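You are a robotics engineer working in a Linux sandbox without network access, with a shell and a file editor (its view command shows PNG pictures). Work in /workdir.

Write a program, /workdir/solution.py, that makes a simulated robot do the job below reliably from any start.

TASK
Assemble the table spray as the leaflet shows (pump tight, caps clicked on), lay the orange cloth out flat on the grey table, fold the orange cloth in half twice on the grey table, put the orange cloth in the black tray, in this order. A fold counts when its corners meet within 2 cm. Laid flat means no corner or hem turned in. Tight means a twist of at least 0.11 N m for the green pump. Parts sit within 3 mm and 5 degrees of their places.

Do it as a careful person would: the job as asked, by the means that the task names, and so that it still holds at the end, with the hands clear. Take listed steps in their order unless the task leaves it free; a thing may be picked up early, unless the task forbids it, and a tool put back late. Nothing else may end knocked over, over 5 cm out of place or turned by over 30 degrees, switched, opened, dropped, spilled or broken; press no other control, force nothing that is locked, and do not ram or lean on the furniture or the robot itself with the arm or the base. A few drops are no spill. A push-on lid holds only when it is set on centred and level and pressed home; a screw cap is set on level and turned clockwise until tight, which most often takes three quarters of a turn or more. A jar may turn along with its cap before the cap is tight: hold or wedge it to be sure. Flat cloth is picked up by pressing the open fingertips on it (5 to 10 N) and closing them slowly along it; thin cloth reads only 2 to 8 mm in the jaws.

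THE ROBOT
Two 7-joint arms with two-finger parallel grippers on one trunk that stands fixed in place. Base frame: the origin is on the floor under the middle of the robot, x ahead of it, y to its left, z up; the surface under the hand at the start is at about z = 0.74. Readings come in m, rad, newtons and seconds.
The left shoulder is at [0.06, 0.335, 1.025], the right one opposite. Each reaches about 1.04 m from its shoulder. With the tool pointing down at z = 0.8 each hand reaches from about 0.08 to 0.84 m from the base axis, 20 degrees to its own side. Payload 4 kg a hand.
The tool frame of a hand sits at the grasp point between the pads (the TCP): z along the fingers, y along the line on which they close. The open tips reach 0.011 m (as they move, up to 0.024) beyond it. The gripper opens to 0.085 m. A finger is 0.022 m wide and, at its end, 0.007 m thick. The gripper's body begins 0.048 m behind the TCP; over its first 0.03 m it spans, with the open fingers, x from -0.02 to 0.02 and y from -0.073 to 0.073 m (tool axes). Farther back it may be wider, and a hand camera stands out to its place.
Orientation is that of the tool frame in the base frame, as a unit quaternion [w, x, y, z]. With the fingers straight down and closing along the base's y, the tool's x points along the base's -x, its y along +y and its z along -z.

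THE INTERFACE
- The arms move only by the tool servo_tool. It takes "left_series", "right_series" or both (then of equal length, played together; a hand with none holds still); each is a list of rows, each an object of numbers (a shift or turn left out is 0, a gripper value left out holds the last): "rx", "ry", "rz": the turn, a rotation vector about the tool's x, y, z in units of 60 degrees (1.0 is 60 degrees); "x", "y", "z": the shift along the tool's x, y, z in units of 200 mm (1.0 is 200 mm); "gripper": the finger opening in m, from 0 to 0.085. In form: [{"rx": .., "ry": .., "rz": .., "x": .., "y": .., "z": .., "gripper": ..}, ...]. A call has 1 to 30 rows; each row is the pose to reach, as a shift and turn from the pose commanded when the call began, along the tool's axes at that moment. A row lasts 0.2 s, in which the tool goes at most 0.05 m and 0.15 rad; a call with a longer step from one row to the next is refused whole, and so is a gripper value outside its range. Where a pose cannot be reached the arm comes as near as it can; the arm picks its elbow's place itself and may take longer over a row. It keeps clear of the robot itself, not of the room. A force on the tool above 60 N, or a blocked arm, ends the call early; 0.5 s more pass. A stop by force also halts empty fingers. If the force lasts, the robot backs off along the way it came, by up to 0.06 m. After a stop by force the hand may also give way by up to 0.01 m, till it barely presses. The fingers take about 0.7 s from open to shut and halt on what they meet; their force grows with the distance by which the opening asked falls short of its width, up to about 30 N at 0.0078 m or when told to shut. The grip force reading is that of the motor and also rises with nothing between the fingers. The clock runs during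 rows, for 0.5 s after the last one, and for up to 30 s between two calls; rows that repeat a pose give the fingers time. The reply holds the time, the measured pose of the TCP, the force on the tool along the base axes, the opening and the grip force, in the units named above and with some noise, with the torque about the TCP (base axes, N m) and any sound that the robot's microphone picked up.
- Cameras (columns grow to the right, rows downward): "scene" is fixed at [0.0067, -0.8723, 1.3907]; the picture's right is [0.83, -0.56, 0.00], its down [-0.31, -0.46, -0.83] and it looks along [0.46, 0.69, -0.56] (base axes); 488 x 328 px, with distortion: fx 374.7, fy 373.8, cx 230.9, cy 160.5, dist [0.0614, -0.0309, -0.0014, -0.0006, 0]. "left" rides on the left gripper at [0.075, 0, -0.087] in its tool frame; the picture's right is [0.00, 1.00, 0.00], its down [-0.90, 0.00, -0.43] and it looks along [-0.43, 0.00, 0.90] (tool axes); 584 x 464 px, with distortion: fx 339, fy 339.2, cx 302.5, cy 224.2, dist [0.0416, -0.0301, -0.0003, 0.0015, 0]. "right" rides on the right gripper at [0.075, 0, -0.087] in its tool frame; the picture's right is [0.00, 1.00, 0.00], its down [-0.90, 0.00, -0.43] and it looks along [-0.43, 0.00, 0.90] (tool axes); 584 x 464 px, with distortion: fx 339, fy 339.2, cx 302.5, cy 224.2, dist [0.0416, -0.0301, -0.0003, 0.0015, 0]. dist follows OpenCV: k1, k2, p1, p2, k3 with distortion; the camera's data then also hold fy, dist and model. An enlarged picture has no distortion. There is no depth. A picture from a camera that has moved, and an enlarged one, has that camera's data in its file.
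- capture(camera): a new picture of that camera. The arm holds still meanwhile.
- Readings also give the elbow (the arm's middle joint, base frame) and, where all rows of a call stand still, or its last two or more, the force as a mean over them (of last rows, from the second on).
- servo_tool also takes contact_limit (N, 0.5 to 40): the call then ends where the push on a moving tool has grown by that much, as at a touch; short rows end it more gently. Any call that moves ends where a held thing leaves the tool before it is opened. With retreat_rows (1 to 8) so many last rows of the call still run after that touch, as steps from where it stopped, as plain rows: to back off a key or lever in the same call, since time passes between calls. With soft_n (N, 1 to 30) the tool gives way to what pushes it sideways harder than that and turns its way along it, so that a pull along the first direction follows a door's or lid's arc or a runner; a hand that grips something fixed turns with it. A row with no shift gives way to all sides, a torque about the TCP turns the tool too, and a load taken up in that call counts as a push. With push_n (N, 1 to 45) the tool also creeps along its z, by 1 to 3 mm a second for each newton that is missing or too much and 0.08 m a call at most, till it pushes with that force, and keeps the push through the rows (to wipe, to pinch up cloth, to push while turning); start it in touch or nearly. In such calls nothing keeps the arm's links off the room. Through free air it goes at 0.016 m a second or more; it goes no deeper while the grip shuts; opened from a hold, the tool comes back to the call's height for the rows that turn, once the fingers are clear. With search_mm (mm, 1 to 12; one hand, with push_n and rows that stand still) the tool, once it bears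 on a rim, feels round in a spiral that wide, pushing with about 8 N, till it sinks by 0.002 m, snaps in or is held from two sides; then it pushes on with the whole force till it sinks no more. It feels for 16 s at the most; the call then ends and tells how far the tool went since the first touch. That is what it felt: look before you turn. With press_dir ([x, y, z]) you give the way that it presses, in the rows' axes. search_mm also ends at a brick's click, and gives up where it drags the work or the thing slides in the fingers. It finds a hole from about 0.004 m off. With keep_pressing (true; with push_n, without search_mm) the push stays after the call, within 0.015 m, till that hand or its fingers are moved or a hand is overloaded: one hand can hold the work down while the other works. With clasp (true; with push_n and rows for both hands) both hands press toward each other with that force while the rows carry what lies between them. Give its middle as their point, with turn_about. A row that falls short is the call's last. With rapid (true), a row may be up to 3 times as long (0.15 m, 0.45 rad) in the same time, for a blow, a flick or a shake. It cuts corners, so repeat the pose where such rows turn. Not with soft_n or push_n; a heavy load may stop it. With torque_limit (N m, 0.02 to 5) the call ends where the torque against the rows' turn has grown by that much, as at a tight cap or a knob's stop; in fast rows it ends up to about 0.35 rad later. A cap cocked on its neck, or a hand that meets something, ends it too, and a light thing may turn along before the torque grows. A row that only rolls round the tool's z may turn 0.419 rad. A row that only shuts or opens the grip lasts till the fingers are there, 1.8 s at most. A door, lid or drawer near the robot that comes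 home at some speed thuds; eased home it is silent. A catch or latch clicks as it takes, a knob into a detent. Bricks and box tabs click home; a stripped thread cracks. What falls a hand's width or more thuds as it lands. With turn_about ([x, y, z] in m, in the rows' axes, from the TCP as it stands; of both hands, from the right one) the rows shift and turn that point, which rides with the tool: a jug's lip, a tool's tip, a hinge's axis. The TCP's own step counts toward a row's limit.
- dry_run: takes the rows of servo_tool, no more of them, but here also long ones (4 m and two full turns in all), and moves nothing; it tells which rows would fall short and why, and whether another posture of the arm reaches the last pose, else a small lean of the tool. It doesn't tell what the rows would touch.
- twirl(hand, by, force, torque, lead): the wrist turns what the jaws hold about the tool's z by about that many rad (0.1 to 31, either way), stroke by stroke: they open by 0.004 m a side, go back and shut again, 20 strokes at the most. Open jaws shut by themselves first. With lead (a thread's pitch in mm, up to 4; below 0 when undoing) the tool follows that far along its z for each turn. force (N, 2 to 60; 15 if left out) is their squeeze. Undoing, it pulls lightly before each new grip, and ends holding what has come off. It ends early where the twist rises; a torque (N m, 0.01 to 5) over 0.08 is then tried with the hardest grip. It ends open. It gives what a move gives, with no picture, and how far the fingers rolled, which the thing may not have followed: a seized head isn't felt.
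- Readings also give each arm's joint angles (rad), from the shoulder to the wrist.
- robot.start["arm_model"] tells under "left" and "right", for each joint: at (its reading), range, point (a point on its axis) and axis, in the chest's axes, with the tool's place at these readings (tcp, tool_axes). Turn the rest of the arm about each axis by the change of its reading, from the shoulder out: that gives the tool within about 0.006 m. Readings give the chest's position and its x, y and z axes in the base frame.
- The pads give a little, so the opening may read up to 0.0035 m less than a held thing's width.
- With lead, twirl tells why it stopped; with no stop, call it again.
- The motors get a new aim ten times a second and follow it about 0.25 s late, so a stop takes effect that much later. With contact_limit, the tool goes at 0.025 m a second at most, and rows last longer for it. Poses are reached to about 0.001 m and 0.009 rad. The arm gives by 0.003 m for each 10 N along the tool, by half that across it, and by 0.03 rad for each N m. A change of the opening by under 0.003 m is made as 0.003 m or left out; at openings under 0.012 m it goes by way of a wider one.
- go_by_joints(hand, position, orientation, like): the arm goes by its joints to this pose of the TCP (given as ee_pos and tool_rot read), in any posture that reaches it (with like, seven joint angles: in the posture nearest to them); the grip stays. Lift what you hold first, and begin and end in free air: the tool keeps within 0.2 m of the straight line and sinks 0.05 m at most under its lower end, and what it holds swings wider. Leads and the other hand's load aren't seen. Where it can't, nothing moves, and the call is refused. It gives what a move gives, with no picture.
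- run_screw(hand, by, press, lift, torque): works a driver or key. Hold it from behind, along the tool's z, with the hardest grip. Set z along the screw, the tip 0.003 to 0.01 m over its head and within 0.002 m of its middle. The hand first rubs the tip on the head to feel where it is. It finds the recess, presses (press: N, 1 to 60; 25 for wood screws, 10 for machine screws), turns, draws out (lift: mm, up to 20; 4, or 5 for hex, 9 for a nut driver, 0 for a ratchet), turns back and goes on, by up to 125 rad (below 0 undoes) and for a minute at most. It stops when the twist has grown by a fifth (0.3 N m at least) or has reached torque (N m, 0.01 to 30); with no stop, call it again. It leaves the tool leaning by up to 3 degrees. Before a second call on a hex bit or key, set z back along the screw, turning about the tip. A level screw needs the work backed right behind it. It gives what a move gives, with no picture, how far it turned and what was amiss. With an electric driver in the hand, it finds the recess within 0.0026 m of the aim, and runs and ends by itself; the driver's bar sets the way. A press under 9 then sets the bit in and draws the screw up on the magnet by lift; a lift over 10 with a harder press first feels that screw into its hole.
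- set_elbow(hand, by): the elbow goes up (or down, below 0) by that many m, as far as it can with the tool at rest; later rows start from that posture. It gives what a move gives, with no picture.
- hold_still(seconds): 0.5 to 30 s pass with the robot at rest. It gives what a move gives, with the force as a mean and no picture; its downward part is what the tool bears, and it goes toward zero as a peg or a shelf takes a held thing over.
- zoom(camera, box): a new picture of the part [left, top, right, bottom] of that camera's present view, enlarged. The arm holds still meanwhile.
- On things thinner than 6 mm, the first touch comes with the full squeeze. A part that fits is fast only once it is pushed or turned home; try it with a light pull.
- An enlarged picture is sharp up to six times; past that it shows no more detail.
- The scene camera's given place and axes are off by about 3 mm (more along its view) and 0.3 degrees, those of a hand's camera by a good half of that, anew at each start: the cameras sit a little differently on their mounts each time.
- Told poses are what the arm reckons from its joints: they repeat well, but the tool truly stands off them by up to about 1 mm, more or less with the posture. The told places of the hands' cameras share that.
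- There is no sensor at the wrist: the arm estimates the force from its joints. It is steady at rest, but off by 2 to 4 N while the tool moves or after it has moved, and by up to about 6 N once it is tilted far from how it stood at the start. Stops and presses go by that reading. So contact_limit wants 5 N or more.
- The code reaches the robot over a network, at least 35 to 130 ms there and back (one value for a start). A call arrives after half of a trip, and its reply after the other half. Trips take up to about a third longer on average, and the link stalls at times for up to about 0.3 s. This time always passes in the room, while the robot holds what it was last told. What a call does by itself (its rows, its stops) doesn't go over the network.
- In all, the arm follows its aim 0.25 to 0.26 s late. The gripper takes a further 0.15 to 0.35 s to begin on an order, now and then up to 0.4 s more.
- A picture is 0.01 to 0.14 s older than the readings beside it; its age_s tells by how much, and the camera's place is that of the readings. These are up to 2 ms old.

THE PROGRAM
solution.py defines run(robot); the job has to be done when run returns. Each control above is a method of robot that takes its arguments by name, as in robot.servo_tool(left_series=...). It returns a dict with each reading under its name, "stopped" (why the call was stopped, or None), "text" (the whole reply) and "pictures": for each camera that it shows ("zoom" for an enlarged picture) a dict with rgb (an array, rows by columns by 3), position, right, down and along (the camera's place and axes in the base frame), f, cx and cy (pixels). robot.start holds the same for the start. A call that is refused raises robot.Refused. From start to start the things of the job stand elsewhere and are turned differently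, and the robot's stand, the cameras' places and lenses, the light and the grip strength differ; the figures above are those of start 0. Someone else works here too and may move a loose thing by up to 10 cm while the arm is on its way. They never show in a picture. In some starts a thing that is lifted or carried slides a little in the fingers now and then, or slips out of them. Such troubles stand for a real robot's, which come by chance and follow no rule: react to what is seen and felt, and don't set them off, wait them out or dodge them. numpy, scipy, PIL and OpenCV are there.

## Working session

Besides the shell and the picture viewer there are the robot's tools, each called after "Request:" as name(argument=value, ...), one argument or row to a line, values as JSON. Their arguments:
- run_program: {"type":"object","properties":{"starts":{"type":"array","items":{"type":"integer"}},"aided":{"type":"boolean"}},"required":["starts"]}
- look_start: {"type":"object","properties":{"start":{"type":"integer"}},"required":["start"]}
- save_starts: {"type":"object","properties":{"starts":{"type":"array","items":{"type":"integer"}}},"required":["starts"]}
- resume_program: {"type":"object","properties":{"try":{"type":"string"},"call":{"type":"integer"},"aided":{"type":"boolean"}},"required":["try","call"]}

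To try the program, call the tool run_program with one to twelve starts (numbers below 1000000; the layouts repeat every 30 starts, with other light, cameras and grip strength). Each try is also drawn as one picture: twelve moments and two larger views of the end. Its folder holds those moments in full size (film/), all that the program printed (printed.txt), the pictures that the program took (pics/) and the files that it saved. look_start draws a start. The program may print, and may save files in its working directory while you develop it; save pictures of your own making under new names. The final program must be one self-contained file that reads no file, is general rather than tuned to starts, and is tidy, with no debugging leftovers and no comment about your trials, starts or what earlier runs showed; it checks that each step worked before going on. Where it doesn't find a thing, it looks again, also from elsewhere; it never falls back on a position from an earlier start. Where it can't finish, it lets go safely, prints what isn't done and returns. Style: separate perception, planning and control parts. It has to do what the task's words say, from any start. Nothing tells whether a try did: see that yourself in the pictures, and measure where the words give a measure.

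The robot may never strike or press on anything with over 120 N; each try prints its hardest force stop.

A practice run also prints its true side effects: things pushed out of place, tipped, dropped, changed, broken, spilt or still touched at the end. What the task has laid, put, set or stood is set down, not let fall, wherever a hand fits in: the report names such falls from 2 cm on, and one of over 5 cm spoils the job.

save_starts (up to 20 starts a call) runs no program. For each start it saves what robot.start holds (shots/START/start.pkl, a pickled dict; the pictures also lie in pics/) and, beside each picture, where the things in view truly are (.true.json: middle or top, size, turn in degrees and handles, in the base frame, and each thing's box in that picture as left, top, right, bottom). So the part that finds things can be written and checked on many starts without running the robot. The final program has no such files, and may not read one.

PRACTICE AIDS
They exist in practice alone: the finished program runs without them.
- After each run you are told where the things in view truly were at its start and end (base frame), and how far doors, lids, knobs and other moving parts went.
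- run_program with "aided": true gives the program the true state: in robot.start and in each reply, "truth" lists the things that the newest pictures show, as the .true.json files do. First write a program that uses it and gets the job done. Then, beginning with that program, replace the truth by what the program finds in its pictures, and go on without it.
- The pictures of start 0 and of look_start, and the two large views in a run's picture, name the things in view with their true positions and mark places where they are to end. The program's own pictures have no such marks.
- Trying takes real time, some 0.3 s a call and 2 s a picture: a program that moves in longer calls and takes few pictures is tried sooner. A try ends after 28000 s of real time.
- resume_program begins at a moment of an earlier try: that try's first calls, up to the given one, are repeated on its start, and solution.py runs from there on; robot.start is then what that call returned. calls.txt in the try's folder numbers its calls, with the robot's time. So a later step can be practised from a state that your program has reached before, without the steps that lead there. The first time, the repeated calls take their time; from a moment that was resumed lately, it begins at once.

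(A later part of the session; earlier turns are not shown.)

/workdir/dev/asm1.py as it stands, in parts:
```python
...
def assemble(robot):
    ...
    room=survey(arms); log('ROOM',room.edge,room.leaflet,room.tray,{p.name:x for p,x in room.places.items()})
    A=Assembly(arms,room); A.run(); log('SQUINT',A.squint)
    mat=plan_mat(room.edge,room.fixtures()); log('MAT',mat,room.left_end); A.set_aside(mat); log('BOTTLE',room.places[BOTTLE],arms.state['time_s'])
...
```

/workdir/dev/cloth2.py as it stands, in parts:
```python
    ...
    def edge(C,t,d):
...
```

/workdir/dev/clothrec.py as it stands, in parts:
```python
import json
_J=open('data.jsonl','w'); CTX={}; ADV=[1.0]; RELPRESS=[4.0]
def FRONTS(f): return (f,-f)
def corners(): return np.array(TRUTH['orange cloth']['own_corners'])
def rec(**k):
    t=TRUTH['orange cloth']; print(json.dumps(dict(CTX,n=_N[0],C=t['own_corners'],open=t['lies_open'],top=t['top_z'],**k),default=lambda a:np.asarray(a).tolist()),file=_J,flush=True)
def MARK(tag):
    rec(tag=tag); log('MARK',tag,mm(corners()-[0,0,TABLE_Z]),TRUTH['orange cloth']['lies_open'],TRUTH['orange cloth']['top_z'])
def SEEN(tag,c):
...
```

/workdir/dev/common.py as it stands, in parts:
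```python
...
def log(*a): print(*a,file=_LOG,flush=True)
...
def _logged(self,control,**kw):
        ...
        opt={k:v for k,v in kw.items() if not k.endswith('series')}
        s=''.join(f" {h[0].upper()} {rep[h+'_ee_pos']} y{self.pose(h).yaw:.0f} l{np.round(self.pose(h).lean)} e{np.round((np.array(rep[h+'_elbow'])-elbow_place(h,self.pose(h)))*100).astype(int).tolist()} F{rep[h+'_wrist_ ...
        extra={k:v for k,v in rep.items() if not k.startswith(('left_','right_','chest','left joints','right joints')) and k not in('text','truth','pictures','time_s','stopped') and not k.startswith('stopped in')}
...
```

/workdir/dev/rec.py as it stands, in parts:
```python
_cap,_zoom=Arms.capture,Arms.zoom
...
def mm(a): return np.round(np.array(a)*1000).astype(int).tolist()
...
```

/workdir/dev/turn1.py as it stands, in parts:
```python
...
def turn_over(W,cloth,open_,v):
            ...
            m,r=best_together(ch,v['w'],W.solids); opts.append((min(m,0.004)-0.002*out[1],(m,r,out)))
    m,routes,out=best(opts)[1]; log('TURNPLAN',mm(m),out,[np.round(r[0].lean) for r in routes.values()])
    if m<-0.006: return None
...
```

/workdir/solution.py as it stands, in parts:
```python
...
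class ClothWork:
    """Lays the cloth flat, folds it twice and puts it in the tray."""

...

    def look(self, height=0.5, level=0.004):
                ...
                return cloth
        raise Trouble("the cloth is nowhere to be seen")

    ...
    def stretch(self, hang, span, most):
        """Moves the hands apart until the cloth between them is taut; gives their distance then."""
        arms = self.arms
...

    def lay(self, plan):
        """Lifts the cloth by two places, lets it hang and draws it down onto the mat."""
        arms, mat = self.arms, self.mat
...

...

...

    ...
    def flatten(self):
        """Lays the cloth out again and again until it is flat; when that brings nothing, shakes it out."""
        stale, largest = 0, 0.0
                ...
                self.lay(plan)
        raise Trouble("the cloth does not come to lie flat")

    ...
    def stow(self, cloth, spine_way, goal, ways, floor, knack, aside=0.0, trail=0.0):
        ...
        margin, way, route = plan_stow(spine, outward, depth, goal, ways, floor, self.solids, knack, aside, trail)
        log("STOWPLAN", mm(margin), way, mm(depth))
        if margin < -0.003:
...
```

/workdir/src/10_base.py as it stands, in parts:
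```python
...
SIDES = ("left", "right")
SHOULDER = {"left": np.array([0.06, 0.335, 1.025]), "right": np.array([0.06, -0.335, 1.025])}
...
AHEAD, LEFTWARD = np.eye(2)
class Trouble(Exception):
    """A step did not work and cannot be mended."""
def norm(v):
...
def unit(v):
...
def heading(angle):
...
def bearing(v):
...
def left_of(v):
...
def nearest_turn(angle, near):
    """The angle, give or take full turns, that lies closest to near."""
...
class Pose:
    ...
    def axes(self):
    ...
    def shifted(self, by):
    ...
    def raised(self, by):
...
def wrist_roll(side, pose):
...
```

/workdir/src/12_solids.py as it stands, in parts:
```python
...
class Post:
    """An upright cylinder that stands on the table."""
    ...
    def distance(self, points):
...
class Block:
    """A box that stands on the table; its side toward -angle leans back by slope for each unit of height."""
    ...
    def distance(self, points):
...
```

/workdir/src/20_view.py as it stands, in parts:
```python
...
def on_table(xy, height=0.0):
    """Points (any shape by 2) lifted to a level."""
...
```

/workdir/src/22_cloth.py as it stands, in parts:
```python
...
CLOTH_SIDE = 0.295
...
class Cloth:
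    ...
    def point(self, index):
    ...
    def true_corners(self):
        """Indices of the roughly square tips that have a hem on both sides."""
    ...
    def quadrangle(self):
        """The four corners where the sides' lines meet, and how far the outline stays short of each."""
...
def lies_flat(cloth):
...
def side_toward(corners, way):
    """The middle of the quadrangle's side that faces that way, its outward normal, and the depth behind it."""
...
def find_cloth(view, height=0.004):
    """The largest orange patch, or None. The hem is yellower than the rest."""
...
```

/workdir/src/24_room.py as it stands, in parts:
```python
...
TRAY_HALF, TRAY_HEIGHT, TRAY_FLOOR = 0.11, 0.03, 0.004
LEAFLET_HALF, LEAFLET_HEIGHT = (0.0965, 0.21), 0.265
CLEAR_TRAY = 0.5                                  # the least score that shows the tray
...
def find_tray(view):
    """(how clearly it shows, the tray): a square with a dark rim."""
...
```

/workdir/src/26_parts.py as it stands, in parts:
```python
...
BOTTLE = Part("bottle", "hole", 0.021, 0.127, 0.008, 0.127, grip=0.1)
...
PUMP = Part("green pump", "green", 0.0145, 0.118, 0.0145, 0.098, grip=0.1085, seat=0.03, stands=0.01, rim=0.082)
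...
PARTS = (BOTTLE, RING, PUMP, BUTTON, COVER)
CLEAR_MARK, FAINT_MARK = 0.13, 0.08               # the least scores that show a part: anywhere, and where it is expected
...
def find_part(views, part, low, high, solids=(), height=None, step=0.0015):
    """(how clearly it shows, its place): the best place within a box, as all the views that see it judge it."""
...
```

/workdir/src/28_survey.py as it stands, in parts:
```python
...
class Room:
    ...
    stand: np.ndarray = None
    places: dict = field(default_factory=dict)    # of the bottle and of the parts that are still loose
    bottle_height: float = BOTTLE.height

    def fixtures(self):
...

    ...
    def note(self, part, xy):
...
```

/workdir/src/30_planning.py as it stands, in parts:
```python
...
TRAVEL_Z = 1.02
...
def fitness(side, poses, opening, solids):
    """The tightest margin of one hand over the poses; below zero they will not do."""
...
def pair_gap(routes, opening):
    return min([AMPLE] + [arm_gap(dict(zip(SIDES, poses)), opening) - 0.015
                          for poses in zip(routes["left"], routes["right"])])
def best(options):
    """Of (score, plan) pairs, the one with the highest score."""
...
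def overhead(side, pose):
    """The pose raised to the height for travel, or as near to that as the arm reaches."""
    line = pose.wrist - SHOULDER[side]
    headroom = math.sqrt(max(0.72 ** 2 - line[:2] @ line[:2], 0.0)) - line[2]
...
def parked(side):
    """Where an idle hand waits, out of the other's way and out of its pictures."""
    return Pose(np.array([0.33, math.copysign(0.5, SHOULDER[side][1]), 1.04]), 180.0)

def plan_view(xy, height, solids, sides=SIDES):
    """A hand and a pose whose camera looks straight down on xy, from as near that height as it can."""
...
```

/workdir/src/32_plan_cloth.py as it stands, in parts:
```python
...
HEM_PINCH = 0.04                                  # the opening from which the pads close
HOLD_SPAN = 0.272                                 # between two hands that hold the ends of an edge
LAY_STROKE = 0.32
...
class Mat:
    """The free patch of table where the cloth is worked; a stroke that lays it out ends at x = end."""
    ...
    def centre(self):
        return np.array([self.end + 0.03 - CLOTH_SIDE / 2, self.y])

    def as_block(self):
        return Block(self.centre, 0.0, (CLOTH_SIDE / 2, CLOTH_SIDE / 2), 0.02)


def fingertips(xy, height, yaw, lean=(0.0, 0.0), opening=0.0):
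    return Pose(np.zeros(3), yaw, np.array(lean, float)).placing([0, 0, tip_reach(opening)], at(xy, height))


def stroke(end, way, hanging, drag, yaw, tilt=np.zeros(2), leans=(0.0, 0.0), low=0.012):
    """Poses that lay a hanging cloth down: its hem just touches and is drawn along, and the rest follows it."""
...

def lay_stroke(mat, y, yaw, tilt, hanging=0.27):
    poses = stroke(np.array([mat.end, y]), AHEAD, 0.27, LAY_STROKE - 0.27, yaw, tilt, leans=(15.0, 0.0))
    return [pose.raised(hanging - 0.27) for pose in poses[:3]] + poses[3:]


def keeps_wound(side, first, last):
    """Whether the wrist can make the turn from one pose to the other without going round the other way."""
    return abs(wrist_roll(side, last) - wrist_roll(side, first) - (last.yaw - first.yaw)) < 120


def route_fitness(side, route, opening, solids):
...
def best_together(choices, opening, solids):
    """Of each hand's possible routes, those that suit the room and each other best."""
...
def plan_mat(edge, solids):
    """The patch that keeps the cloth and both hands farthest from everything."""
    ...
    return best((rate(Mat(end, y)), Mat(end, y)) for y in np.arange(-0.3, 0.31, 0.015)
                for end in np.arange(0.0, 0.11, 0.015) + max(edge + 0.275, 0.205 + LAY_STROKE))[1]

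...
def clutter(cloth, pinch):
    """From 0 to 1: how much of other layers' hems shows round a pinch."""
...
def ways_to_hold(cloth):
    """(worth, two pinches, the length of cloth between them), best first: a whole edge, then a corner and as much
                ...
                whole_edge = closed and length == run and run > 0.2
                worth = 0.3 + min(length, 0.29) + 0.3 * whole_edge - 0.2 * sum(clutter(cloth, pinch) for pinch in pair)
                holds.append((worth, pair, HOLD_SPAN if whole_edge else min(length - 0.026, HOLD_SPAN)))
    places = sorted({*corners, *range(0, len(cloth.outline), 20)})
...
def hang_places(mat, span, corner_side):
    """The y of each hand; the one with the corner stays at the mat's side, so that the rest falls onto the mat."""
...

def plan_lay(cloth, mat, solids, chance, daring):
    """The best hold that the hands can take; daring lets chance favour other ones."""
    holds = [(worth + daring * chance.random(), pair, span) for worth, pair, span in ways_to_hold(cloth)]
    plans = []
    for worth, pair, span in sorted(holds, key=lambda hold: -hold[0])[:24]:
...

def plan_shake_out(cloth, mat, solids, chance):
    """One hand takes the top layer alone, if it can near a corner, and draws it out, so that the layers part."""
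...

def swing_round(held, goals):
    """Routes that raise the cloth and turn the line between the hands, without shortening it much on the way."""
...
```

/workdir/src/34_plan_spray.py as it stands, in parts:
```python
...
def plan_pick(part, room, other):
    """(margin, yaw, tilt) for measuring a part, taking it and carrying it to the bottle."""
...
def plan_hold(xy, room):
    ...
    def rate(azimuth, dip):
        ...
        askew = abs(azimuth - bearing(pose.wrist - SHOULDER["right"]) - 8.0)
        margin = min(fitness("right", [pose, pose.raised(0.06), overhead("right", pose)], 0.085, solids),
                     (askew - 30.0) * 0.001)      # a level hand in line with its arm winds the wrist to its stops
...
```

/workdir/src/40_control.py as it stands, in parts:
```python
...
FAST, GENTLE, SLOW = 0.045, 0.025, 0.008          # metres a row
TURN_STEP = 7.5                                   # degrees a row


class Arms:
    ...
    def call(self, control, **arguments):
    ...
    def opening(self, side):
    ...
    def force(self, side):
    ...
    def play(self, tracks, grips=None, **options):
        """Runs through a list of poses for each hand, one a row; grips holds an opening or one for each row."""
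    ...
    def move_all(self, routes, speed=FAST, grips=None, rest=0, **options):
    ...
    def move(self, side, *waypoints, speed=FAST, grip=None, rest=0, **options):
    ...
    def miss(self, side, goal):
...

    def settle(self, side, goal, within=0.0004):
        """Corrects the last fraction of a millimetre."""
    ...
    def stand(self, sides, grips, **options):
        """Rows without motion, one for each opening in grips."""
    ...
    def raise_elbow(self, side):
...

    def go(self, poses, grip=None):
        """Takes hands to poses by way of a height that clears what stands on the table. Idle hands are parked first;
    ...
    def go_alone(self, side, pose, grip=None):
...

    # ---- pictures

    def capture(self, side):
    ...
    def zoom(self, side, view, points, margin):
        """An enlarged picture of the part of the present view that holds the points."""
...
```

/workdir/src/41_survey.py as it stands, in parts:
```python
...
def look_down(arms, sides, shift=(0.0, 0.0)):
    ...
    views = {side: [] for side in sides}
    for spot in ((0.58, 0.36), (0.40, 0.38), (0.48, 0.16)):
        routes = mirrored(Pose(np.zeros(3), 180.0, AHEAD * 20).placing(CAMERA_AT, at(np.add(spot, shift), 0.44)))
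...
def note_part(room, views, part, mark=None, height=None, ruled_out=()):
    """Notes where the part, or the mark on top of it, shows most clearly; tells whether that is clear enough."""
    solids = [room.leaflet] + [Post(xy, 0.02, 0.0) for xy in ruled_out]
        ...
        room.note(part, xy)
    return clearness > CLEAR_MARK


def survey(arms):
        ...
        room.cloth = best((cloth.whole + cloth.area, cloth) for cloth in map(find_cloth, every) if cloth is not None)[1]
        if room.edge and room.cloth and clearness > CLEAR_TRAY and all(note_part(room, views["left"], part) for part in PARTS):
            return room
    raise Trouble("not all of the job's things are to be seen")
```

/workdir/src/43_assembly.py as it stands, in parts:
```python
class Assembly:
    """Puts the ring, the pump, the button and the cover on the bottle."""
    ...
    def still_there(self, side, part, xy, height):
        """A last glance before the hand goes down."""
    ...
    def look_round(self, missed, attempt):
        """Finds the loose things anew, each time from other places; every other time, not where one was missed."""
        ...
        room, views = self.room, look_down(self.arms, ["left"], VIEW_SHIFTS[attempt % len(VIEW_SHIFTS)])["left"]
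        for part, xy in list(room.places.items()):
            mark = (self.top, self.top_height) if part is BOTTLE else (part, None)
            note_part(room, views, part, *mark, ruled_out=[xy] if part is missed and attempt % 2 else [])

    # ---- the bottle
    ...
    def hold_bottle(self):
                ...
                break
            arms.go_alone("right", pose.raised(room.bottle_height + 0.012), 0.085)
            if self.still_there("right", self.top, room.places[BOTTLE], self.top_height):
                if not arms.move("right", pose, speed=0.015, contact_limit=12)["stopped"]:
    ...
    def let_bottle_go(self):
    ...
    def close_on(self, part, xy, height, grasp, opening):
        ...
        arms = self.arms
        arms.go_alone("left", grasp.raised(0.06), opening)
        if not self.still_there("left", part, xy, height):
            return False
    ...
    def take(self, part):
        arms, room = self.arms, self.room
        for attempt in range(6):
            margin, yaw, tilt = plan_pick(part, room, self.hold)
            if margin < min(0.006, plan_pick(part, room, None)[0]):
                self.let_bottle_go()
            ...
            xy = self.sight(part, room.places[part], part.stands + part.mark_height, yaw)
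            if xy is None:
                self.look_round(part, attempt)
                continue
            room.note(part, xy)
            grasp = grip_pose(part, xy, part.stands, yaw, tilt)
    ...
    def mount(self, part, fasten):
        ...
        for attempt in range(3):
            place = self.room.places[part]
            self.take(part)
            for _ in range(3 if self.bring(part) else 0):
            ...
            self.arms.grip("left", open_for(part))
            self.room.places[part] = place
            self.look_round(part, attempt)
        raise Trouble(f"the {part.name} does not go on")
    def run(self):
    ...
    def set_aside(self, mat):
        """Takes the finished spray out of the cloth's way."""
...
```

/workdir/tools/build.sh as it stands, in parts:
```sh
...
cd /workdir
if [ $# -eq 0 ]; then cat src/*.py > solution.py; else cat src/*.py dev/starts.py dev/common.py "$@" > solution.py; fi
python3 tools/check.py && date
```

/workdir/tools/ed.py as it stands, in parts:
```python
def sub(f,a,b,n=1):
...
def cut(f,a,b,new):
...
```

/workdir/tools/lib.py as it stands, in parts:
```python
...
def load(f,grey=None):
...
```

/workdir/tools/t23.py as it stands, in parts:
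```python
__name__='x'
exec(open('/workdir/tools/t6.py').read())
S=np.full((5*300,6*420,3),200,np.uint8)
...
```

View /workdir/v/a.png

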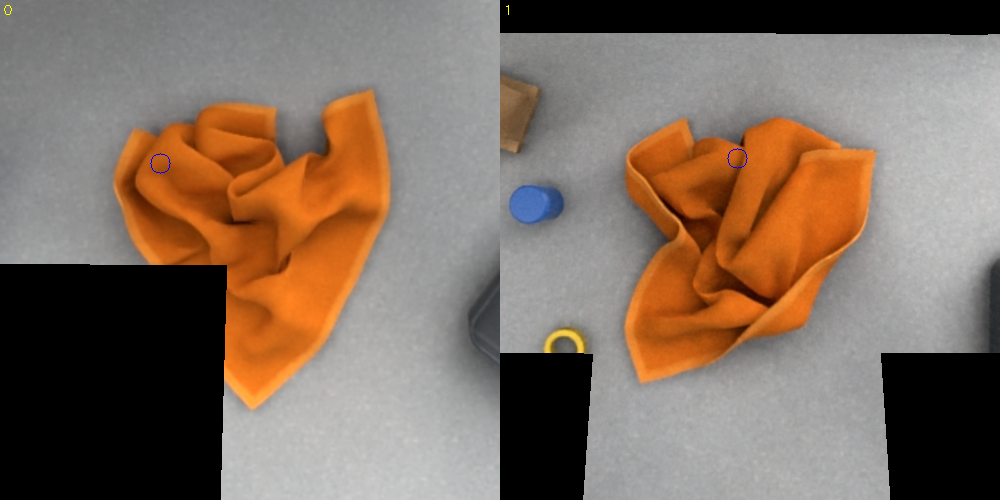

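```bash
cd /workdir && cat > tools/t28.py <<'E'
exec(open('/workdir/tools/lib.py').read())
NM=dict(zip(PARTS,("white mister bottle","yellow neck ring","green pump","spray button","blue cover")))
for d in sys.argv[1:]:
    fs=sorted(glob.glob(d+'/*_cap.pkl'))[4:(12 if int(d[5:8])>33 else 10)]; L=[load(f) for f in fs]; T={}
    for _,t in L: T.update(t)
    V=[v for v,_ in L if v.origin[1]>0]
    l=T['leaflet']; leaf=Block(np.array(l['centre'][:2]),l['yaw']+90,LEAFLET_HALF,0.265,0.57); e=T['grey table']['top'][0]-0.35
    s=d[5:]
    for p in PARTS:
        c,xy=find_part(V,p,(e,-0.12),(0.8,0.62),[leaf]); t=T.get(NM[p])
        c2,_=find_part(V,p,(e,-0.12),(0.8,0.62),[leaf,Post(xy,0.02,0.0)])
        s+=f" | {p.name[-4:]} {c:.2f} {c2:.2f} {'?' if t is None else round(1000*norm(xy-t['centre'][:2]))}"
    print(s)
E
python3 tools/t28.py runs/024_*; cat runs/024_start62/log.txt | grep -n "^SEEN\|^SPAN" | head -30
```

```text
024_start61 | ttle 0.42 0.17 1 | ring 0.27 0.08 2 | pump 0.25 0.10 3 | tton 0.31 0.16 2 | over 0.29 0.15 3
024_start62 | ttle 0.36 0.16 4 | ring 0.31 0.09 1 | pump 0.35 0.10 1 | tton 0.36 0.10 1 | over 0.27 0.14 4
024_start63 | ttle 0.36 0.16 5 | ring 0.20 0.08 3 | pump 0.36 0.13 1 | tton 0.12 0.09 258 | over 0.30 0.11 2
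156:SEEN lay sides [124, 313, 220, 117] gaps [0, 22, 48, 1] area 0.0271 hem 0.56 108 True tc 3 | true [100, 70, 256, 249] 0.32
166:SPAN 235 219
176:SEEN lay sides [291, 294, 277, 289] gaps [0, 0, 5, 1] area 0.0839 hem 0.98 0 True tc 4 | true [292, 272, 291, 298] 0.97
185:SPAN 272 276
196:SEEN lay sides [295, 292, 289, 292] gaps [0, 1, 0, 2] area 0.0862 hem 1.00 0 True tc 4 | true [294, 294, 296, 296] 0.99
215:SEEN f1 sides [148, 307, 148, 295] gaps [0, 7, 7, 1] area 0.0440 hem 0.65 21 True tc 3 | true [299, 12, 297, 13] 0.51
236:SEEN f2 sides [148, 151, 147, 147] gaps [0, 7, 2, 4] area 0.0220 hem 0.52 96 True tc 2 | true [9, 13, 2, 17] 0.26
256:SEEN st sides [155, 149, 150, 147] gaps [1, 7, 2, 4] area 0.0223 hem 0.51 201 True tc 2 | true [4, 5, 18, 12] 0.26
275:SEEN lay sides [165, 79, 234, 100] gaps [13, 1, 39, 8] area 0.0158 hem 0.31 157 True tc 1 | true [32, 74, 80, 18] 0.19
286:SPAN 163 175
299:SEEN lay sides [201, 137, 194, 157] gaps [5, 0, 26, 7] area 0.0295 hem 0.31 745 True tc 1 | true [42, 123, 185, 41] 0.34
308:SPAN 120 138
319:SEEN lay sides [204, 256, 193, 295] gaps [4, 9, 1, 2] area 0.0546 hem 0.68 590 True tc 3 | true [105, 287, 253, 187] 0.63
331:SPAN 272 246
341:SEEN lay sides [278, 265, 191, 302] gaps [3, 1, 1, 1] area 0.0649 hem 0.62 629 True tc 1 | true [118, 288, 251, 278] 0.76
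351:SPAN 246 270
361:SEEN lay sides [269, 300, 271, 291] gaps [5, 1, 2, 1] area 0.0788 hem 0.74 0 True tc 2 | true [249, 297, 243, 293] 0.91
371:SPAN 272 280
381:SEEN lay sides [265, 302, 269, 293] gaps [2, 1, 2, 2] area 0.0791 hem 0.73 0 True tc 2 | true [247, 297, 243, 293] 0.92
390:SPAN 272 271
400:SEEN lay sides [263, 301, 267, 296] gaps [2, 1, 2, 2] area 0.0791 hem 0.71 0 True tc 1 | true [246, 297, 241, 293] 0.92
410:SPAN 226 230
420:SEEN lay sides [262, 301, 265, 293] gaps [1, 1, 2, 1] area 0.0784 hem 0.69 0 True tc 1 | true [245, 297, 240, 292] 0.9
436:SEEN lay sides [344, 56, 378, 68] gaps [0, 0, 6, 9] area 0.0316 hem 0.44 0 True tc 2 | true [207, 185, 237, 156] 0.38
449:SEEN lay sides [338, 54, 381, 70] gaps [0, 2, 6, 13] area 0.0307 hem 0.41 0 True tc 3 | true [208, 186, 233, 160] 0.37
462:SEEN lay sides [372, 57, 384, 24] gaps [0, 7, 10, 10] area 0.0301 hem 0.41 0 True tc 3 | true [205, 188, 236, 158] 0.37
471:SPAN 235 225
483:SEEN lay sides [249, 272, 235, 107] gaps [0, 3, 4, 4] area 0.0492 hem 0.52 296 True tc 2 | true [191, 251, 228, 85] 0.58
494:SPAN 168 179
505:SEEN lay sides [290, 230, 304, 257] gaps [1, 0, 1, 3] area 0.0720 hem 0.73 0 True tc 2 | true [295, 228, 253, 225] 0.84Traceback (most recent call last):
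  File "/workdir/tools/t28.py", line 7, in <module>
    l=T['leaflet']; leaf=Block(np.array(l['centre'][:2]),l['yaw']+90,LEAFLET_HALF,0.265,0.57); e=T['grey table']['top'][0]-0.35
      ~^^^^^^^^^^^
KeyError: 'leaflet'
```

```bash
cd /workdir && sed -i "s/l=T\['leaflet'\];/l=T.get('leaflet',dict(centre=[1.2,0],yaw=-90));/" tools/t28.py && python3 tools/t28.py runs/024_start6[4-9] runs/024_start7*; cat tools/t22.py
```

```text
024_start64 | ttle 0.30 0.23 5 | ring 0.26 0.08 1 | pump 0.09 0.07 31 | tton 0.35 0.18 1 | over 0.29 0.12 0
024_start65 | ttle 0.19 0.16 37 | ring 0.31 0.08 2 | pump 0.35 0.12 4 | tton 0.39 0.17 2 | over 0.32 0.09 2
024_start66 | ttle 0.30 0.15 1 | ring 0.19 0.07 1 | pump 0.27 0.11 1 | tton 0.37 0.12 1 | over 0.28 0.13 1
024_start67 | ttle 0.24 0.15 7 | ring 0.28 0.08 4 | pump 0.32 0.16 5 | tton 0.38 0.12 4 | over 0.29 0.16 5
024_start68 | ttle 0.31 0.19 6 | ring 0.27 0.09 4 | pump 0.25 0.10 10 | tton 0.36 0.15 2 | over 0.25 0.18 4
024_start69 | ttle 0.32 0.14 6 | ring 0.32 0.08 1 | pump 0.27 0.11 1 | tton 0.22 0.12 2 | over 0.23 0.15 3
024_start70 | ttle 0.26 0.19 6 | ring 0.29 0.08 0 | pump 0.36 0.11 1 | tton 0.24 0.22 0 | over 0.25 0.15 2
024_start71 | ttle 0.25 0.16 5 | ring 0.29 0.08 1 | pump 0.36 0.11 1 | tton 0.31 0.15 3 | over 0.31 0.11 1
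024_start72 | ttle 0.42 0.23 2 | ring 0.26 0.08 1 | pump 0.28 0.09 2 | tton 0.34 0.12 3 | over 0.34 0.10 1
exec(open('/workdir/tools/lib.py').read())
import json
ims=[]
for a in sys.argv[1:]:
    d,sl=a.split(':',1); d=glob.glob(f'runs/{d}')[0]; R=[r for r in map(json.loads,open(d+'/data.jsonl')) if r['tag']=='seenlay']
    for r in eval(f'R[{sl}]'):
        f=glob.glob(f"{d}/{r['n']:03d}_*.pkl")[0]; v=load(f,pickle.load(open(f,'rb'))[2])[0]; cloth=find_cloth(v); c=cloth.centre; half=0.2; res=half/130
        im=ortho(v,np.clip(v.rgb[...,::-1]*150,0,255),c,half,res,0.004).astype(np.uint8).copy()
        px=lambda p:tuple(int(x) for x in (((c-p[:2])+half)/res)[::-1])
        for p in np.array(r['C']): cv2.circle(im,px(p),2,(255,0,0),-1)
        for i in cloth.true_corners(): cv2.circle(im,px(cloth.point(i)),5,(0,160,0),1)
        nxt=[l for l in open(d+'/log.txt') if 'push_n' in l and int(l.split('[')[1].split(']')[0])>r['n']][:1]
        import re
        for m in re.findall(r' [LR] \[([-\d.]+), ([-\d.]+)',nxt[0] if nxt else ''): cv2.drawMarker(im,px(np.array(m,float)),(255,255,255),cv2.MARKER_CROSS,8)
        cv2.putText(im,f"{d[-2:]} {r['n']} {r['open']}",(3,14),0,0.45,(0,255,255),1); ims.append(im[:260,:260])
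sheet(ims,'/workdir/v/a.png',6,1.0,['']*len(ims))
```

```bash
cd /workdir && rm -rf src_old && cp -r src src_old && cat > /tmp/e1.py <<'E'
exec(open('/workdir/tools/ed.py').read())
# ---- planning
sub('src/30_planning.py','''    """The pose raised to the height for travel, or as near to that as the arm reaches."""
''','''    """The pose raised to the height for travel, or as near to that as the arm reaches, and not too near level."""
    pose = replace(pose, lean=pose.lean * 45.0 / max(norm(pose.lean), 45.0))
''')
sub('src/30_planning.py','[0.33, math.copysign(0.5, SHOULDER[side][1]), 1.04]','[0.41, math.copysign(0.54, SHOULDER[side][1]), 1.04]')
sub('src/30_planning.py','opening) - 0.015','opening) - 0.02')
sub('src/34_plan_spray.py','[pose, pose.raised(0.06), overhead("right", pose)]','[pose.raised(rise) for rise in (0.0, 0.06, 0.19)]')
# ---- control
sub('src/40_control.py','''TURN_STEP = 7.5                                   # degrees a row
''','''TURN_STEP = 7.5                                   # degrees a row
EASY_POSTURE = [-0.5, 0.35, 0.0, 1.55, 0.0, 1.3, 0.3]   # of a parked arm: every joint far from its stops
''')
cut('src/40_control.py','    def go(self, poses, grip=None):','    # ---- pictures','''    def wound_up(self, side):
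        joints = self.state[side + "_joint angles"]
        return max(map(abs, joints[:5:2])) > 2.0 or min(joints[1], joints[5]) < -0.1

    def unwind(self, side):
        """Parks the hand and brings its arm back to an easy posture."""
        rest = parked(side)
        self.travel({side: rest})
        x, y, z, w = map(float, Rotation.from_matrix(rest.axes).as_quat())
        try:
            self.call("go_by_joints", hand=side, position=rest.p.tolist(), orientation=[w, x, y, z], like=EASY_POSTURE)
        except self.robot.Refused as refusal:
            print(f"The {side} arm keeps its posture: {refusal}")

    def travel(self, goals, grip=None):
        """Moves by way of a height that clears what stands on the table. Two hands that go down together
        keep their elbows up, out of each other's way."""
        routes = {side: [overhead(side, self.pose(side)), overhead(side, goal), goal] for side, goal in goals.items()}
        grips = None if grip is None else dict.fromkeys(goals, grip)
        if len(goals) == 2 and min(goal.p[2] for goal in goals.values()) < TRAVEL_Z - 0.1:
            self.move_all({side: route[:2] for side, route in routes.items()}, grips=grips)
            for side in SIDES:
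                self.raise_elbow(side)
            routes = {side: route[1:] for side, route in routes.items()}
        self.move_all(routes, grips=grips)

    def go(self, goals, grip=None):
        """Parks idle hands and takes the others to their goals; tells whether they got there."""
        free = [side for side in SIDES if side not in self.busy]
        for side in filter(self.wound_up, free):
            self.unwind(side)
        for side in free:
            if side not in goals and self.miss(side, parked(side)) > 0.02:
                self.travel({side: parked(side)})
        for last in (False, True):
            self.travel(goals, grip)
            short = [side for side, goal in goals.items() if not self.reached(side, goal)]
            if last or not short:
                return not short
            for side in short:
                self.unwind(side)

''')
sub('src/40_control.py','''    def settle(''','''    def reached(self, side, goal):
        return self.miss(side, goal) < 0.008 and norm(self.pose(side).axes - goal.axes) < 0.1

    def settle(''')
s=open('/workdir/src/43_assembly.py').read()
import re
s=re.sub(r'go_alone\("(\w+)", (sight_pose\(xy, height, yaw\))\)',r'go({"\1": \2})',s)
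s=s.replace('''            arms.go_alone("right", pose.raised(room.bottle_height + 0.012), 0.085)
            if self.still_there("right", self.top, room.places[BOTTLE], self.top_height):''','''            if (arms.go({"right": pose.raised(room.bottle_height + 0.012)}, 0.085)
                    and self.still_there("right", self.top, room.places[BOTTLE], self.top_height)):''')
s=s.replace('''        arms.go_alone("left", grasp.raised(0.06), opening)
        if not self.still_there("left", part, xy, height):''','''        if not (arms.go({"left": grasp.raised(0.06)}, opening) and self.still_there("left", part, xy, height)):''')
open('/workdir/src/43_assembly.py','w').write(s)
sub('src/43_assembly.py','''        for part, xy in list(room.places.items()):
            mark = (self.top, self.top_height) if part is BOTTLE else (part, None)
            note_part(room, views, part, *mark, ruled_out=[xy] if part is missed and attempt % 2 else [])
''','''        for part in {missed, *room.places}:
            mark = (self.top, self.top_height) if part is BOTTLE else (part, None)
            ruled_out = [room.places[part]] if part is missed and part in room.places and attempt % 2 else []
            note_part(room, views, part, *mark, ruled_out)

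    def search(self, part, attempt):
        """Looks round for a loose part; if that did not help, moves the cloth, which may lie on it."""
        if attempt % 3 == 1 and part is not PUMP:
            self.let_bottle_go()
            ClothWork(self.arms, self.room).move_aside()
        self.look_round(part, attempt)
''')
sub('src/43_assembly.py','''            margin, yaw, tilt = plan_pick(part, room, self.hold)
''','''            if part not in room.places:
                self.search(part, attempt)
                continue
            margin, yaw, tilt = plan_pick(part, room, self.hold)
''')
sub('src/43_assembly.py','''            if xy is None:
                self.look_round(part, attempt)
                continue
            room.note(part, xy)''','''            if xy is None:
                self.search(part, attempt)
                continue
            room.note(part, xy)''')
sub('src/43_assembly.py','for attempt in range(6):\n            if part not','for attempt in range(8):\n            if part not')
sub('src/43_assembly.py','''            place = self.room.places[part]
            self.take(part)''','''            self.take(part)''')
sub('src/43_assembly.py','''            self.room.places[part] = place
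''','')
# ---- survey
sub('src/41_survey.py','((0.58, 0.36), (0.40, 0.38), (0.48, 0.16))','((0.60, 0.36), (0.40, 0.38), (0.42, 0.15), (0.61, 0.15))')
sub('src/41_survey.py','''        if room.edge and room.cloth and clearness > CLEAR_TRAY and all(note_part(room, views["left"], part) for part in PARTS):
            return room
''','''        if room.edge and room.cloth and clearness > CLEAR_TRAY:
            for part in PARTS:
                note_part(room, views["left"], part)
            if BOTTLE in room.places and PUMP in room.places:
                return room
''')
sub('src/41_survey.py','''shows most clearly; tells whether that is clear enough."""''','''shows most clearly, if that is clear enough."""''')
sub('src/41_survey.py','''    return clearness > CLEAR_MARK
''','')
sub('src/28_survey.py','''    places: dict = field''','''    mat: "Mat" = None
    places: dict = field''')
# ---- cloth planning
f='src/32_plan_cloth.py'
sub(f,'self.end + 0.03 -','self.end + 0.037 -')
cut(f,'\n    def as_block(self):','\n\ndef fingertips','')
cut(f,'def stroke(end,','def keeps_wound','''def lay_stroke(mat, y, yaw, tilt, hanging=0.27):
    """Poses that lay a hanging cloth down: its hem just touches and is drawn along, and the rest follows it."""
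    start = mat.end - LAY_STROKE
    marks = ((start, hanging + 0.04, 15.0), (start, hanging + 0.02, 15.0), (start + 0.045, hanging - 0.016, 15.0),
             (mat.end - 0.028, 0.022, 0.0), (mat.end, 0.012, 0.0))
    return [fingertips([x, y], height, yaw, tilt - AHEAD * lean) for x, height, lean in marks]


''')
sub(f,'np.arange(0.0, 0.11, 0.015) + max(edge + 0.275, 0.205 + LAY_STROKE))[1]','np.arange(0.0, 0.14, 0.015) + max(edge + 0.275, 0.17 + LAY_STROKE))[1]')
sub(f,'''                worth = 0.3 + min(length, 0.29) + 0.3 * whole_edge - 0.2 * sum(clutter(cloth, pinch) for pinch in pair)
''','''                tuck = 0.0 if closed else max(0.0, length + 0.05 - run)     # where a hem ends, it may be turned under
                worth = (0.3 + min(length, 0.29) + 0.3 * whole_edge - 1.2 * tuck
                         - 0.2 * sum(clutter(cloth, pinch) for pinch in pair))
''')
sub(f,'''def plan_lay(cloth, mat, solids, chance, daring):
    """The best hold that the hands can take; daring lets chance favour other ones."""
    holds = [(worth + daring * chance.random(), pair, span) for worth, pair, span in ways_to_hold(cloth)]
''','''def plan_lay(cloth, mat, solids, chance, stale):
    """The best hold that the hands can take. After stale lays that brought nothing, the edge that was just held
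    is spurned, and chance has a say."""
    def spurned(pair):
        return stale > 0 and min(pinch.xy[0] for pinch in pair) > mat.end - 0.06

    holds = [(worth + 0.08 * stale * chance.random() - 0.5 * spurned(pair), pair, span)
             for worth, pair, span in ways_to_hold(cloth)]
''')
cut(f,'def plan_shake_out(','def swing_round(','''def spots_near_corners(cloth, chance):
    """Places a little inside the outline, mostly at corners first: a cloth that hangs from one falls open."""
    corners = chance.permutation(cloth.true_corners()) if chance.random() < 0.8 else []
    rim = [cloth.point(int(index)) for index in (*corners, *chance.permutation(len(cloth.outline))[:20])]
    return [xy + unit(cloth.centre - xy) * 0.042 for xy in rim]


def plan_draw_out(cloth, spots, mat, solids, hanging):
    """The route of one hand that takes the top layer at the first spot that it reaches, and draws it along the mat."""
    for xy in spots:
        margin, routes = best(best_together({side: [[fingertips(xy, 0.0, yaw, opening=HEM_PINCH),
                                                     fingertips(xy, hanging - 0.02, yaw),
                                                     *lay_stroke(mat, mat.y, yaw, np.zeros(2), hanging)]
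                                                    for yaw in np.arange(0.0, 360.0, 45.0)]}, HEM_PINCH, solids)
                              for side in SIDES)
        if margin > 0 and cloth.depth(xy) > 0.015:
            return routes
    raise Trouble("the cloth is out of reach")


@dataclass(frozen=True)
class Knack:
    """How the cloth is scooped up by an edge: the inner pad presses it down and stays, the outer one comes to it."""
    opening: float
    outside: float                                # how far beyond the edge the outer pad comes down
    lean: float                                   # of the fingers, so that both pads bear
    thickness: float                              # the least that the jaws read when they have every layer
    flap: float = 0.0                             # how far the edge comes to lie beyond the pads, once turned over
    inset: float = 0.0                            # of a hand from the end of the edge
    arc: float = 0.36
    press: float = 8.0

    @property
    def bite(self):
        return self.opening - self.outside - 0.004

    def start(self, edge, outward, yaw):
        return fingertips(edge - outward * (self.opening / 2 - self.outside), 0.0, yaw, -outward * self.lean, self.opening)


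def turn_route(edge, outward, goal, onward, twist, knack):
    """A hand's route in an arch from a point on one edge to its like on the opposite edge, which faces onward."""
    first, last = edge - outward * knack.bite, goal - onward * knack.flap
    yaw, turn = bearing(outward) + twist, nearest_turn(bearing(-onward) - bearing(outward), 0.0)
    route = [knack.start(edge, outward, yaw)]
    for phase in np.linspace(0.0, math.pi, 11)[1:]:
        share = (1 - math.cos(phase)) / 4 + phase / (2 * math.pi)
        height = knack.arc * norm(last - first) * math.sin(phase) + 0.014 * share
        route.append(fingertips(first + (last - first) * share, height, yaw + turn * share,
                                -outward * knack.lean * (1 - share)))
    return route


def plan_turn_over(corners, way, solids, knack, both):
    """(margin, (outward, routes)) for turning the edge that faces that way over onto the opposite one: with both hands
    near its ends, or with one in its middle."""
    (edge, outward, _), (goal, onward, _) = side_toward(corners, way), side_toward(corners, -way)
    half = side_toward(corners, left_of(way))[2] / 2

    def routes(offset):
        return [turn_route(edge + left_of(outward) * offset, outward, goal - left_of(onward) * offset, onward, twist, knack)
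                for twist in (90.0, -90.0)]

    offset = math.copysign(half - knack.inset, left_of(outward)[1])
    choices = [{"left": routes(offset), "right": routes(-offset)}] if both else [{side: routes(ASIDE[0])} for side in SIDES[::-1]]
    margin, chosen = best(best_together(choice, knack.opening, solids) for choice in choices)
    return margin, (outward, chosen)


def plan_stow(corners, spine_way, tray, solids, knack):
    """(margin, (way, route)) for the right hand, which takes the folded cloth by its spine and draws it over the tray's
    rim, the rest trailing behind, until it lies in the middle."""
    spine, outward, depth = side_toward(corners, spine_way)

    def rate(way, twist):
        held, end = spine - outward * knack.bite, tray.xy + way * (depth / 2 - knack.bite + 0.004)
        yaw = bearing(outward) + twist
        route = [knack.start(spine, outward, yaw), fingertips(held, 0.03, yaw), fingertips(held + outward * 0.01, 0.07, yaw)]
        route += [fingertips(end - way * back, height, nearest_turn(bearing(way) + twist, yaw))
                  for back, height in ((0.16, 0.07), (0.1, 0.07), (0.05, 0.07), (0.012, 0.02), (0.0, 0.012))]
        opened = route[-1].shifted(np.r_[way * knack.opening / 2, -0.008])
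        margin = min(route_fitness("right", route, 0.0, solids), fitness("right", [route[0], opened], knack.opening, solids))
        worth = min(margin, 0.004) + 0.002 * way @ unit(tray.xy - spine) - 1e-5 * abs(wrist_roll("right", route[0]))
        return worth, (margin, (way, route))

    ways = [heading(tray.angle + turn) for turn in (0, 90, 180, 270)]
    return best(rate(way, twist) for way in ways if way @ outward > 0.2 for twist in (90.0, -90.0))[1]


''')
E
python3 /tmp/e1.py && cat > src/42_cloth_work.py <<'E'
FIRST_FOLD = Knack(opening=0.04, outside=0.004, lean=2.0, thickness=0.0007, flap=0.029, inset=0.025)
SECOND_FOLD = Knack(opening=0.04, outside=0.004, lean=4.0, thickness=0.0045, flap=0.029)
STOWING = Knack(opening=0.04, outside=0.006, lean=6.0, thickness=0.0045)


class ClothWork:
    """Lays the cloth flat, folds it twice and puts it in the tray."""

    def __init__(self, arms, room):
        self.arms, self.room, self.mat = arms, room, room.mat
        self.place = room.cloth.centre            # where to look for the cloth
        self.spine = -LEFTWARD                    # the way that the second fold's crease faces
        self.chance = np.random.default_rng(0)

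    @property
    def solids(self):
        return [replace(solid, hollow=True) if solid is self.room.tray else solid for solid in self.room.solids()]

    # ---- looking

    def look(self, height=0.5, level=0.004):
        """Notes the whole cloth, as seen from straight above."""
        for spot in [self.place] + [self.place + 0.15 * heading(angle) for angle in (0, 90, 180, 270)]:
            for _ in range(3):
                side, pose = plan_view(spot, height, self.solids)
                self.arms.go({side: pose}, 0.085)
                view = self.arms.capture(side)
                cloth = find_cloth(view, level)
                if cloth is None:
                    break
                if cloth.whole and norm(cloth.centre - spot) < 0.05:
                    close = find_cloth(self.arms.zoom(side, view, on_table(cloth.outline), 14), level)
                    cloth = close if close is not None and close.whole else cloth
                    break
                spot, height = cloth.centre, height if cloth.whole else 0.55
            if cloth is not None:
                self.place, self.room.cloth = cloth.centre, cloth
                return cloth
        raise Trouble("the cloth is nowhere to be seen")

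    def look_at_tray(self):
        for spot in [self.room.tray.xy + shift for shift in ((0.0, 0.0), (0.05, -0.08), (0.05, 0.08))]:
            self.arms.go({"right": plan_view(spot, 0.44, self.solids, ["right"])[1]}, 0.085)
            clearness, tray = find_tray(self.arms.capture("right"))
            if clearness > CLEAR_TRAY:
                self.room.tray = tray
                return
        raise Trouble("the tray is nowhere to be seen")

    # ---- taking hold and letting go

    def slide_jaws(self, sides, openings, outward, press):
        """Changes the opening with the pads pressed down. The pad that is farther from outward stays in its place;
        with no outward, both move."""
        arms, tracks = self.arms, {}
        for side in sides:
            pose, first = arms.pose(side), max(arms.opening(side), 0.008)
            tracks[side] = [pose.shifted(np.r_[outward, 0.0] * (max(opening, 0.008) - first) / 2) for opening in openings]
        arms.play(tracks, dict.fromkeys(sides, openings), push_n=press)

    def pinch(self, poses, opening, press, outward=(0.0, 0.0), thickness=0.0007):
        """Presses the open pads on the cloth and closes them along it; tells whether each hand has enough of it.
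        If not, the hands are empty again."""
        arms = self.arms
        if not arms.go({side: pose.raised(0.05) for side, pose in poses.items()}, opening):
            return False
        arms.move_all({side: [pose.raised(0.01)] for side, pose in poses.items()}, speed=0.012, contact_limit=15)
        if all(arms.reached(side, pose.raised(0.01)) for side, pose in poses.items()):
            arms.stand(poses, [opening] * 7, push_n=press)
            self.slide_jaws(poses, [*np.arange(opening, 0.012, -0.004)[1:], 0.0, 0.0, 0.0, 0.0], outward, press)
            MARK("pinched", jaws=[arms.opening(side) for side in poses])
            if all(arms.opening(side) > thickness for side in poses):
                return True
            self.slide_jaws(poses, np.linspace(0.013, opening, 8), outward, 4.0)
        self.let_go(poses, opening)
        return False

    def let_go(self, sides, opening):
        arms = self.arms
        arms.stand(sides, [opening])
        backed = {side: arms.pose(side).shifted(-0.035 * arms.pose(side).axes[:, 2]) for side in sides}
        arms.move_all({side: [pose, pose.raised(0.06)] for side, pose in backed.items()}, speed=0.015)
        MARK("free")

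    # ---- laying it flat

    def stretch(self, hang, span, most):
        """Moves the hands apart until the cloth between them is taut; gives their distance then."""
        arms = self.arms
        for _ in range(3):
            arms.move_all(hang(most), speed=0.004, contact_limit=5)
            line = arms.pose("left").p - arms.pose("right").p
            span = min(most, span + norm(line) - norm(hang(span)["left"][0].p - hang(span)["right"][0].p))
            if (arms.force("right") - arms.force("left")) @ unit(line) > 3.0 or span > most - 0.004:
                break
        return span - 0.004

    def draw_down(self, routes, speed):
        """Runs routes that end in a lay stroke, with a rest for the cloth to hang still, and lets go."""
        self.arms.move_all({side: route[:-4] for side, route in routes.items()}, speed=0.016, rest=2)
        MARK("hang")
        self.arms.move_all({side: route[-4:] for side, route in routes.items()}, speed=speed)
        self.place = np.mean([self.arms.pose(side).p[:2] for side in routes], axis=0) - AHEAD * 0.1
        self.let_go(routes, 0.055)

    def lay(self, plan):
        """Lifts the cloth by two places, lets it hang and draws it down onto the mat."""
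        arms, mat = self.arms, self.mat
        if not self.pinch(plan.pinches, HEM_PINCH, 7.0):
            return
        held = {side: arms.pose(side) for side in SIDES}
        slack = max(min(norm(held["left"].p[:2] - held["right"].p[:2]), plan.span) - 0.015, 0.11)

        def hang(span):
            return {side: [fingertips([mat.end - LAY_STROKE + 0.08, y + sign * (span - plan.span) / 2], 0.34,
                                      plan.hangs[side].yaw, plan.hangs[side].lean)]
                    for sign, (side, y) in zip((1, -1), hang_places(mat, plan.span, plan.corner_side).items())}

        arms.move_all(swing_round(held, {side: poses[0] for side, poses in hang(slack).items()}), speed=0.03)
        span = self.stretch(hang, slack, min(plan.span + 0.06, 0.29))
        log("SPAN", mm(plan.span), mm(span))
        hanging = 0.27 + 0.35 * max(0.0, HOLD_SPAN - span)
        self.draw_down({side: lay_stroke(mat, y, plan.hangs[side].yaw, plan.hangs[side].lean, hanging)
                        for side, y in hang_places(mat, span, plan.corner_side).items()}, 0.016)

    def draw_out(self, spots, mat, hanging):
        routes = plan_draw_out(self.room.cloth, spots, mat, self.solids, hanging)
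        held = self.pinch({side: route[0] for side, route in routes.items()}, HEM_PINCH, 5.0)
        if held:
            self.draw_down({side: route[1:] for side, route in routes.items()}, 0.02)
        return held

    def shake_out(self):
        """Lets the cloth hang from one layer, so that the others part from it."""
        self.draw_out(spots_near_corners(self.room.cloth, self.chance), self.mat, 0.32)

    def move_aside(self):
        """Lifts the cloth by its middle and puts it down beside the tray."""
        tray = self.room.tray
        rim = tray.xy[1] + TRAY_HALF * np.abs(heading(tray.angle)).sum()
        for _ in range(3):
            spots = self.look().outline.mean(axis=0) + self.chance.uniform(-0.002, 0.002, (20, 2)) * np.arange(20)[:, None]
            if self.draw_out(spots, Mat(self.mat.end - 0.02, rim + 0.07), 0.26):
                break
        self.look()

    def flatten(self):
        """Lays the cloth out again and again until it is flat; when that brings nothing, shakes it out."""
        stale, largest = 0, 0.0
        for _ in range(20):
            cloth = self.look()
            SEEN("lay", cloth)
            if lies_flat(cloth):
                return
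            stale, largest = 0 if cloth.area > largest + 0.004 else stale + 1, max(largest, cloth.area)
            plan = plan_lay(cloth, self.mat, self.solids, self.chance, stale) if stale < 3 else None
            if plan is None:
                self.shake_out()
                stale, largest = 0, 0.0
            else:
                self.lay(plan)
        raise Trouble("the cloth does not come to lie flat")

    # ---- folding it and putting it away

    def turn_over(self, ways, knack, both):
        """Turns the edge that faces one of the ways over onto the opposite edge."""
        corners = self.room.cloth.quadrangle()[0]
        plans = [plan_turn_over(corners, way, self.solids, knack, both) for way in ways]
        margin, (outward, routes) = max(plans, key=lambda plan: min(plan[0], 0.004))
        log("TURNPLAN", mm(margin), outward, list(routes))
        if margin > -0.004 and self.pinch({side: route[0] for side, route in routes.items()}, knack.opening, knack.press,
                                          outward, knack.thickness):
            self.arms.move_all({side: route[1:] for side, route in routes.items()}, speed=0.012, rest=1)
            MARK("down")
            self.let_go(routes, 0.07)
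            self.place, self.spine = self.place - outward * CLOTH_SIDE / 4, outward

    def fold_once(self):
        self.turn_over(FIRST_WAYS(self), FIRST_FOLD, both=True)
        return self.look(0.44, 0.005)

    def fold_again(self):
        self.turn_over([-LEFTWARD], SECOND_FOLD, both=False)
        return self.look(0.32, 0.01)

    def stow(self):
        arms, knack = self.arms, STOWING
        corners = self.room.cloth.quadrangle()[0]
        margin, (way, route) = plan_stow(corners, self.spine, self.room.tray, self.solids, knack)
        log("STOWPLAN", mm(margin), way)
        if margin > -0.004 and self.pinch({"right": route[0]}, knack.opening, knack.press, side_toward(corners, self.spine)[1],
                                          knack.thickness):
            arms.move("right", *route[1:4], speed=0.016)
            MARK("hang")
            arms.move("right", *route[4:], speed=SLOW)
            arms.stand(["right"], [0.0] * 5, push_n=4.0)
            self.slide_jaws(["right"], [*np.arange(0.013, knack.opening, 0.004), knack.opening, knack.opening], way, 4.0)
            self.let_go(["right"], knack.opening)
            self.place, self.spine = self.room.tray.xy, way
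        return self.look(0.32, 0.012)


E
python3 - <<'E'
exec(open('/workdir/tools/ed.py').read())
sub('dev/clothrec.py','ADV=[1.0]; RELPRESS=[4.0]\ndef FRONTS(f): return (f,-f)','ASIDE=[0.0]; WAYS=[None]\ndef FIRST_WAYS(W): return WAYS[0] or [AHEAD,-AHEAD]')
sub('dev/clothrec.py',"def MARK(tag):\n    rec(tag=tag); log('MARK',tag,","def MARK(tag,**k):\n    rec(tag=tag,**k); log('MARK',tag,k,")
sub('dev/common.py'," F{rep[h+'_wrist_force']}"," J{np.round(rep[h+'_joint angles'],1).tolist()} F{rep[h+'_wrist_force']}")
cut('dev/asm1.py','    A=Assembly',None,'''    room.mat=plan_mat(room.edge,room.fixtures()); log('MAT',room.mat,room.left_end)
    A=Assembly(arms,room); A.run(); log('SQUINT',A.squint)
    A.set_aside(room.mat); room.mat=plan_mat(room.edge,room.solids()); log('BOTTLE',room.places[BOTTLE],room.mat,arms.state['time_s'])
    return arms,room
''')
E
cat > tools/t12.py <<'E'
__name__='x'
exec(open('/workdir/tools/t6.py').read())
import time
ASIDE=[0.0]
def rect(c,a,b): return c+np.array([[a,b],[-a,b],[-a,-b],[a,-b]])/2
for i in range(30):
    room=room_of(i)
    if room is None: print(i,'-'); continue
    S=room.fixtures(); t=time.time(); mat=plan_mat(room.edge,S); c=mat.centre; S[1]=replace(S[1],hollow=True)
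    sq=np.array([(x, y) for x in np.linspace(-1, 1, 7) for y in np.linspace(-1, 1, 7)]) * CLOTH_SIDE / 2
    s=f"{i:2d} e{room.edge:.2f} c{np.round(c,2)} room {[round(1000*float(x.distance(on_table(c+sq,0.005)).min())) for x in room.fixtures()]} top {1000*(c[0]-0.1475-room.edge):.0f}"
    for way in (AHEAD,-AHEAD):
        m,(o,r)=plan_turn_over(rect(c,0.295,0.295),way,S,FIRST_FOLD,True); s+=f" || f1 {m*1000:+.0f}"
        c2=c-way*0.074
        m,(o,r)=plan_turn_over(rect(c2,0.147,0.295),-LEFTWARD,S,SECOND_FOLD,False); s+=f" f2 {m*1000:+.0f} {list(r)[0][0]}"
        m,(w,r)=plan_stow(rect(c2+LEFTWARD*0.074,0.147,0.147),-LEFTWARD,room.tray,S,STOWING); s+=f" st {m*1000:+.0f} {bearing(w):.0f} to {bearing(r[3].p-r[2].p):.0f}/{norm(r[3].p-r[2].p):.2f}"
    print(s,'%.1f'%(time.time()-t))
E
python3 tools/t12.py
```

```text
Traceback (most recent call last):
  File "/workdir/tools/t12.py", line 2, in <module>
    exec(open('/workdir/tools/t6.py').read())
    ~~~~^^^^^^^^^^^^^^^^^^^^^^^^^^^^^^^^^^^^^
  File "<string>", line 1, in <module>
  File "<string>", line 3, in <module>
  File "/workdir/src/28_survey.py", line 2, in <module>
    @dataclass
     ^^^^^^^^^
AttributeError: 'NoneType' object has no attribute '__dict__'. Did you mean: '__dir__'?
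```

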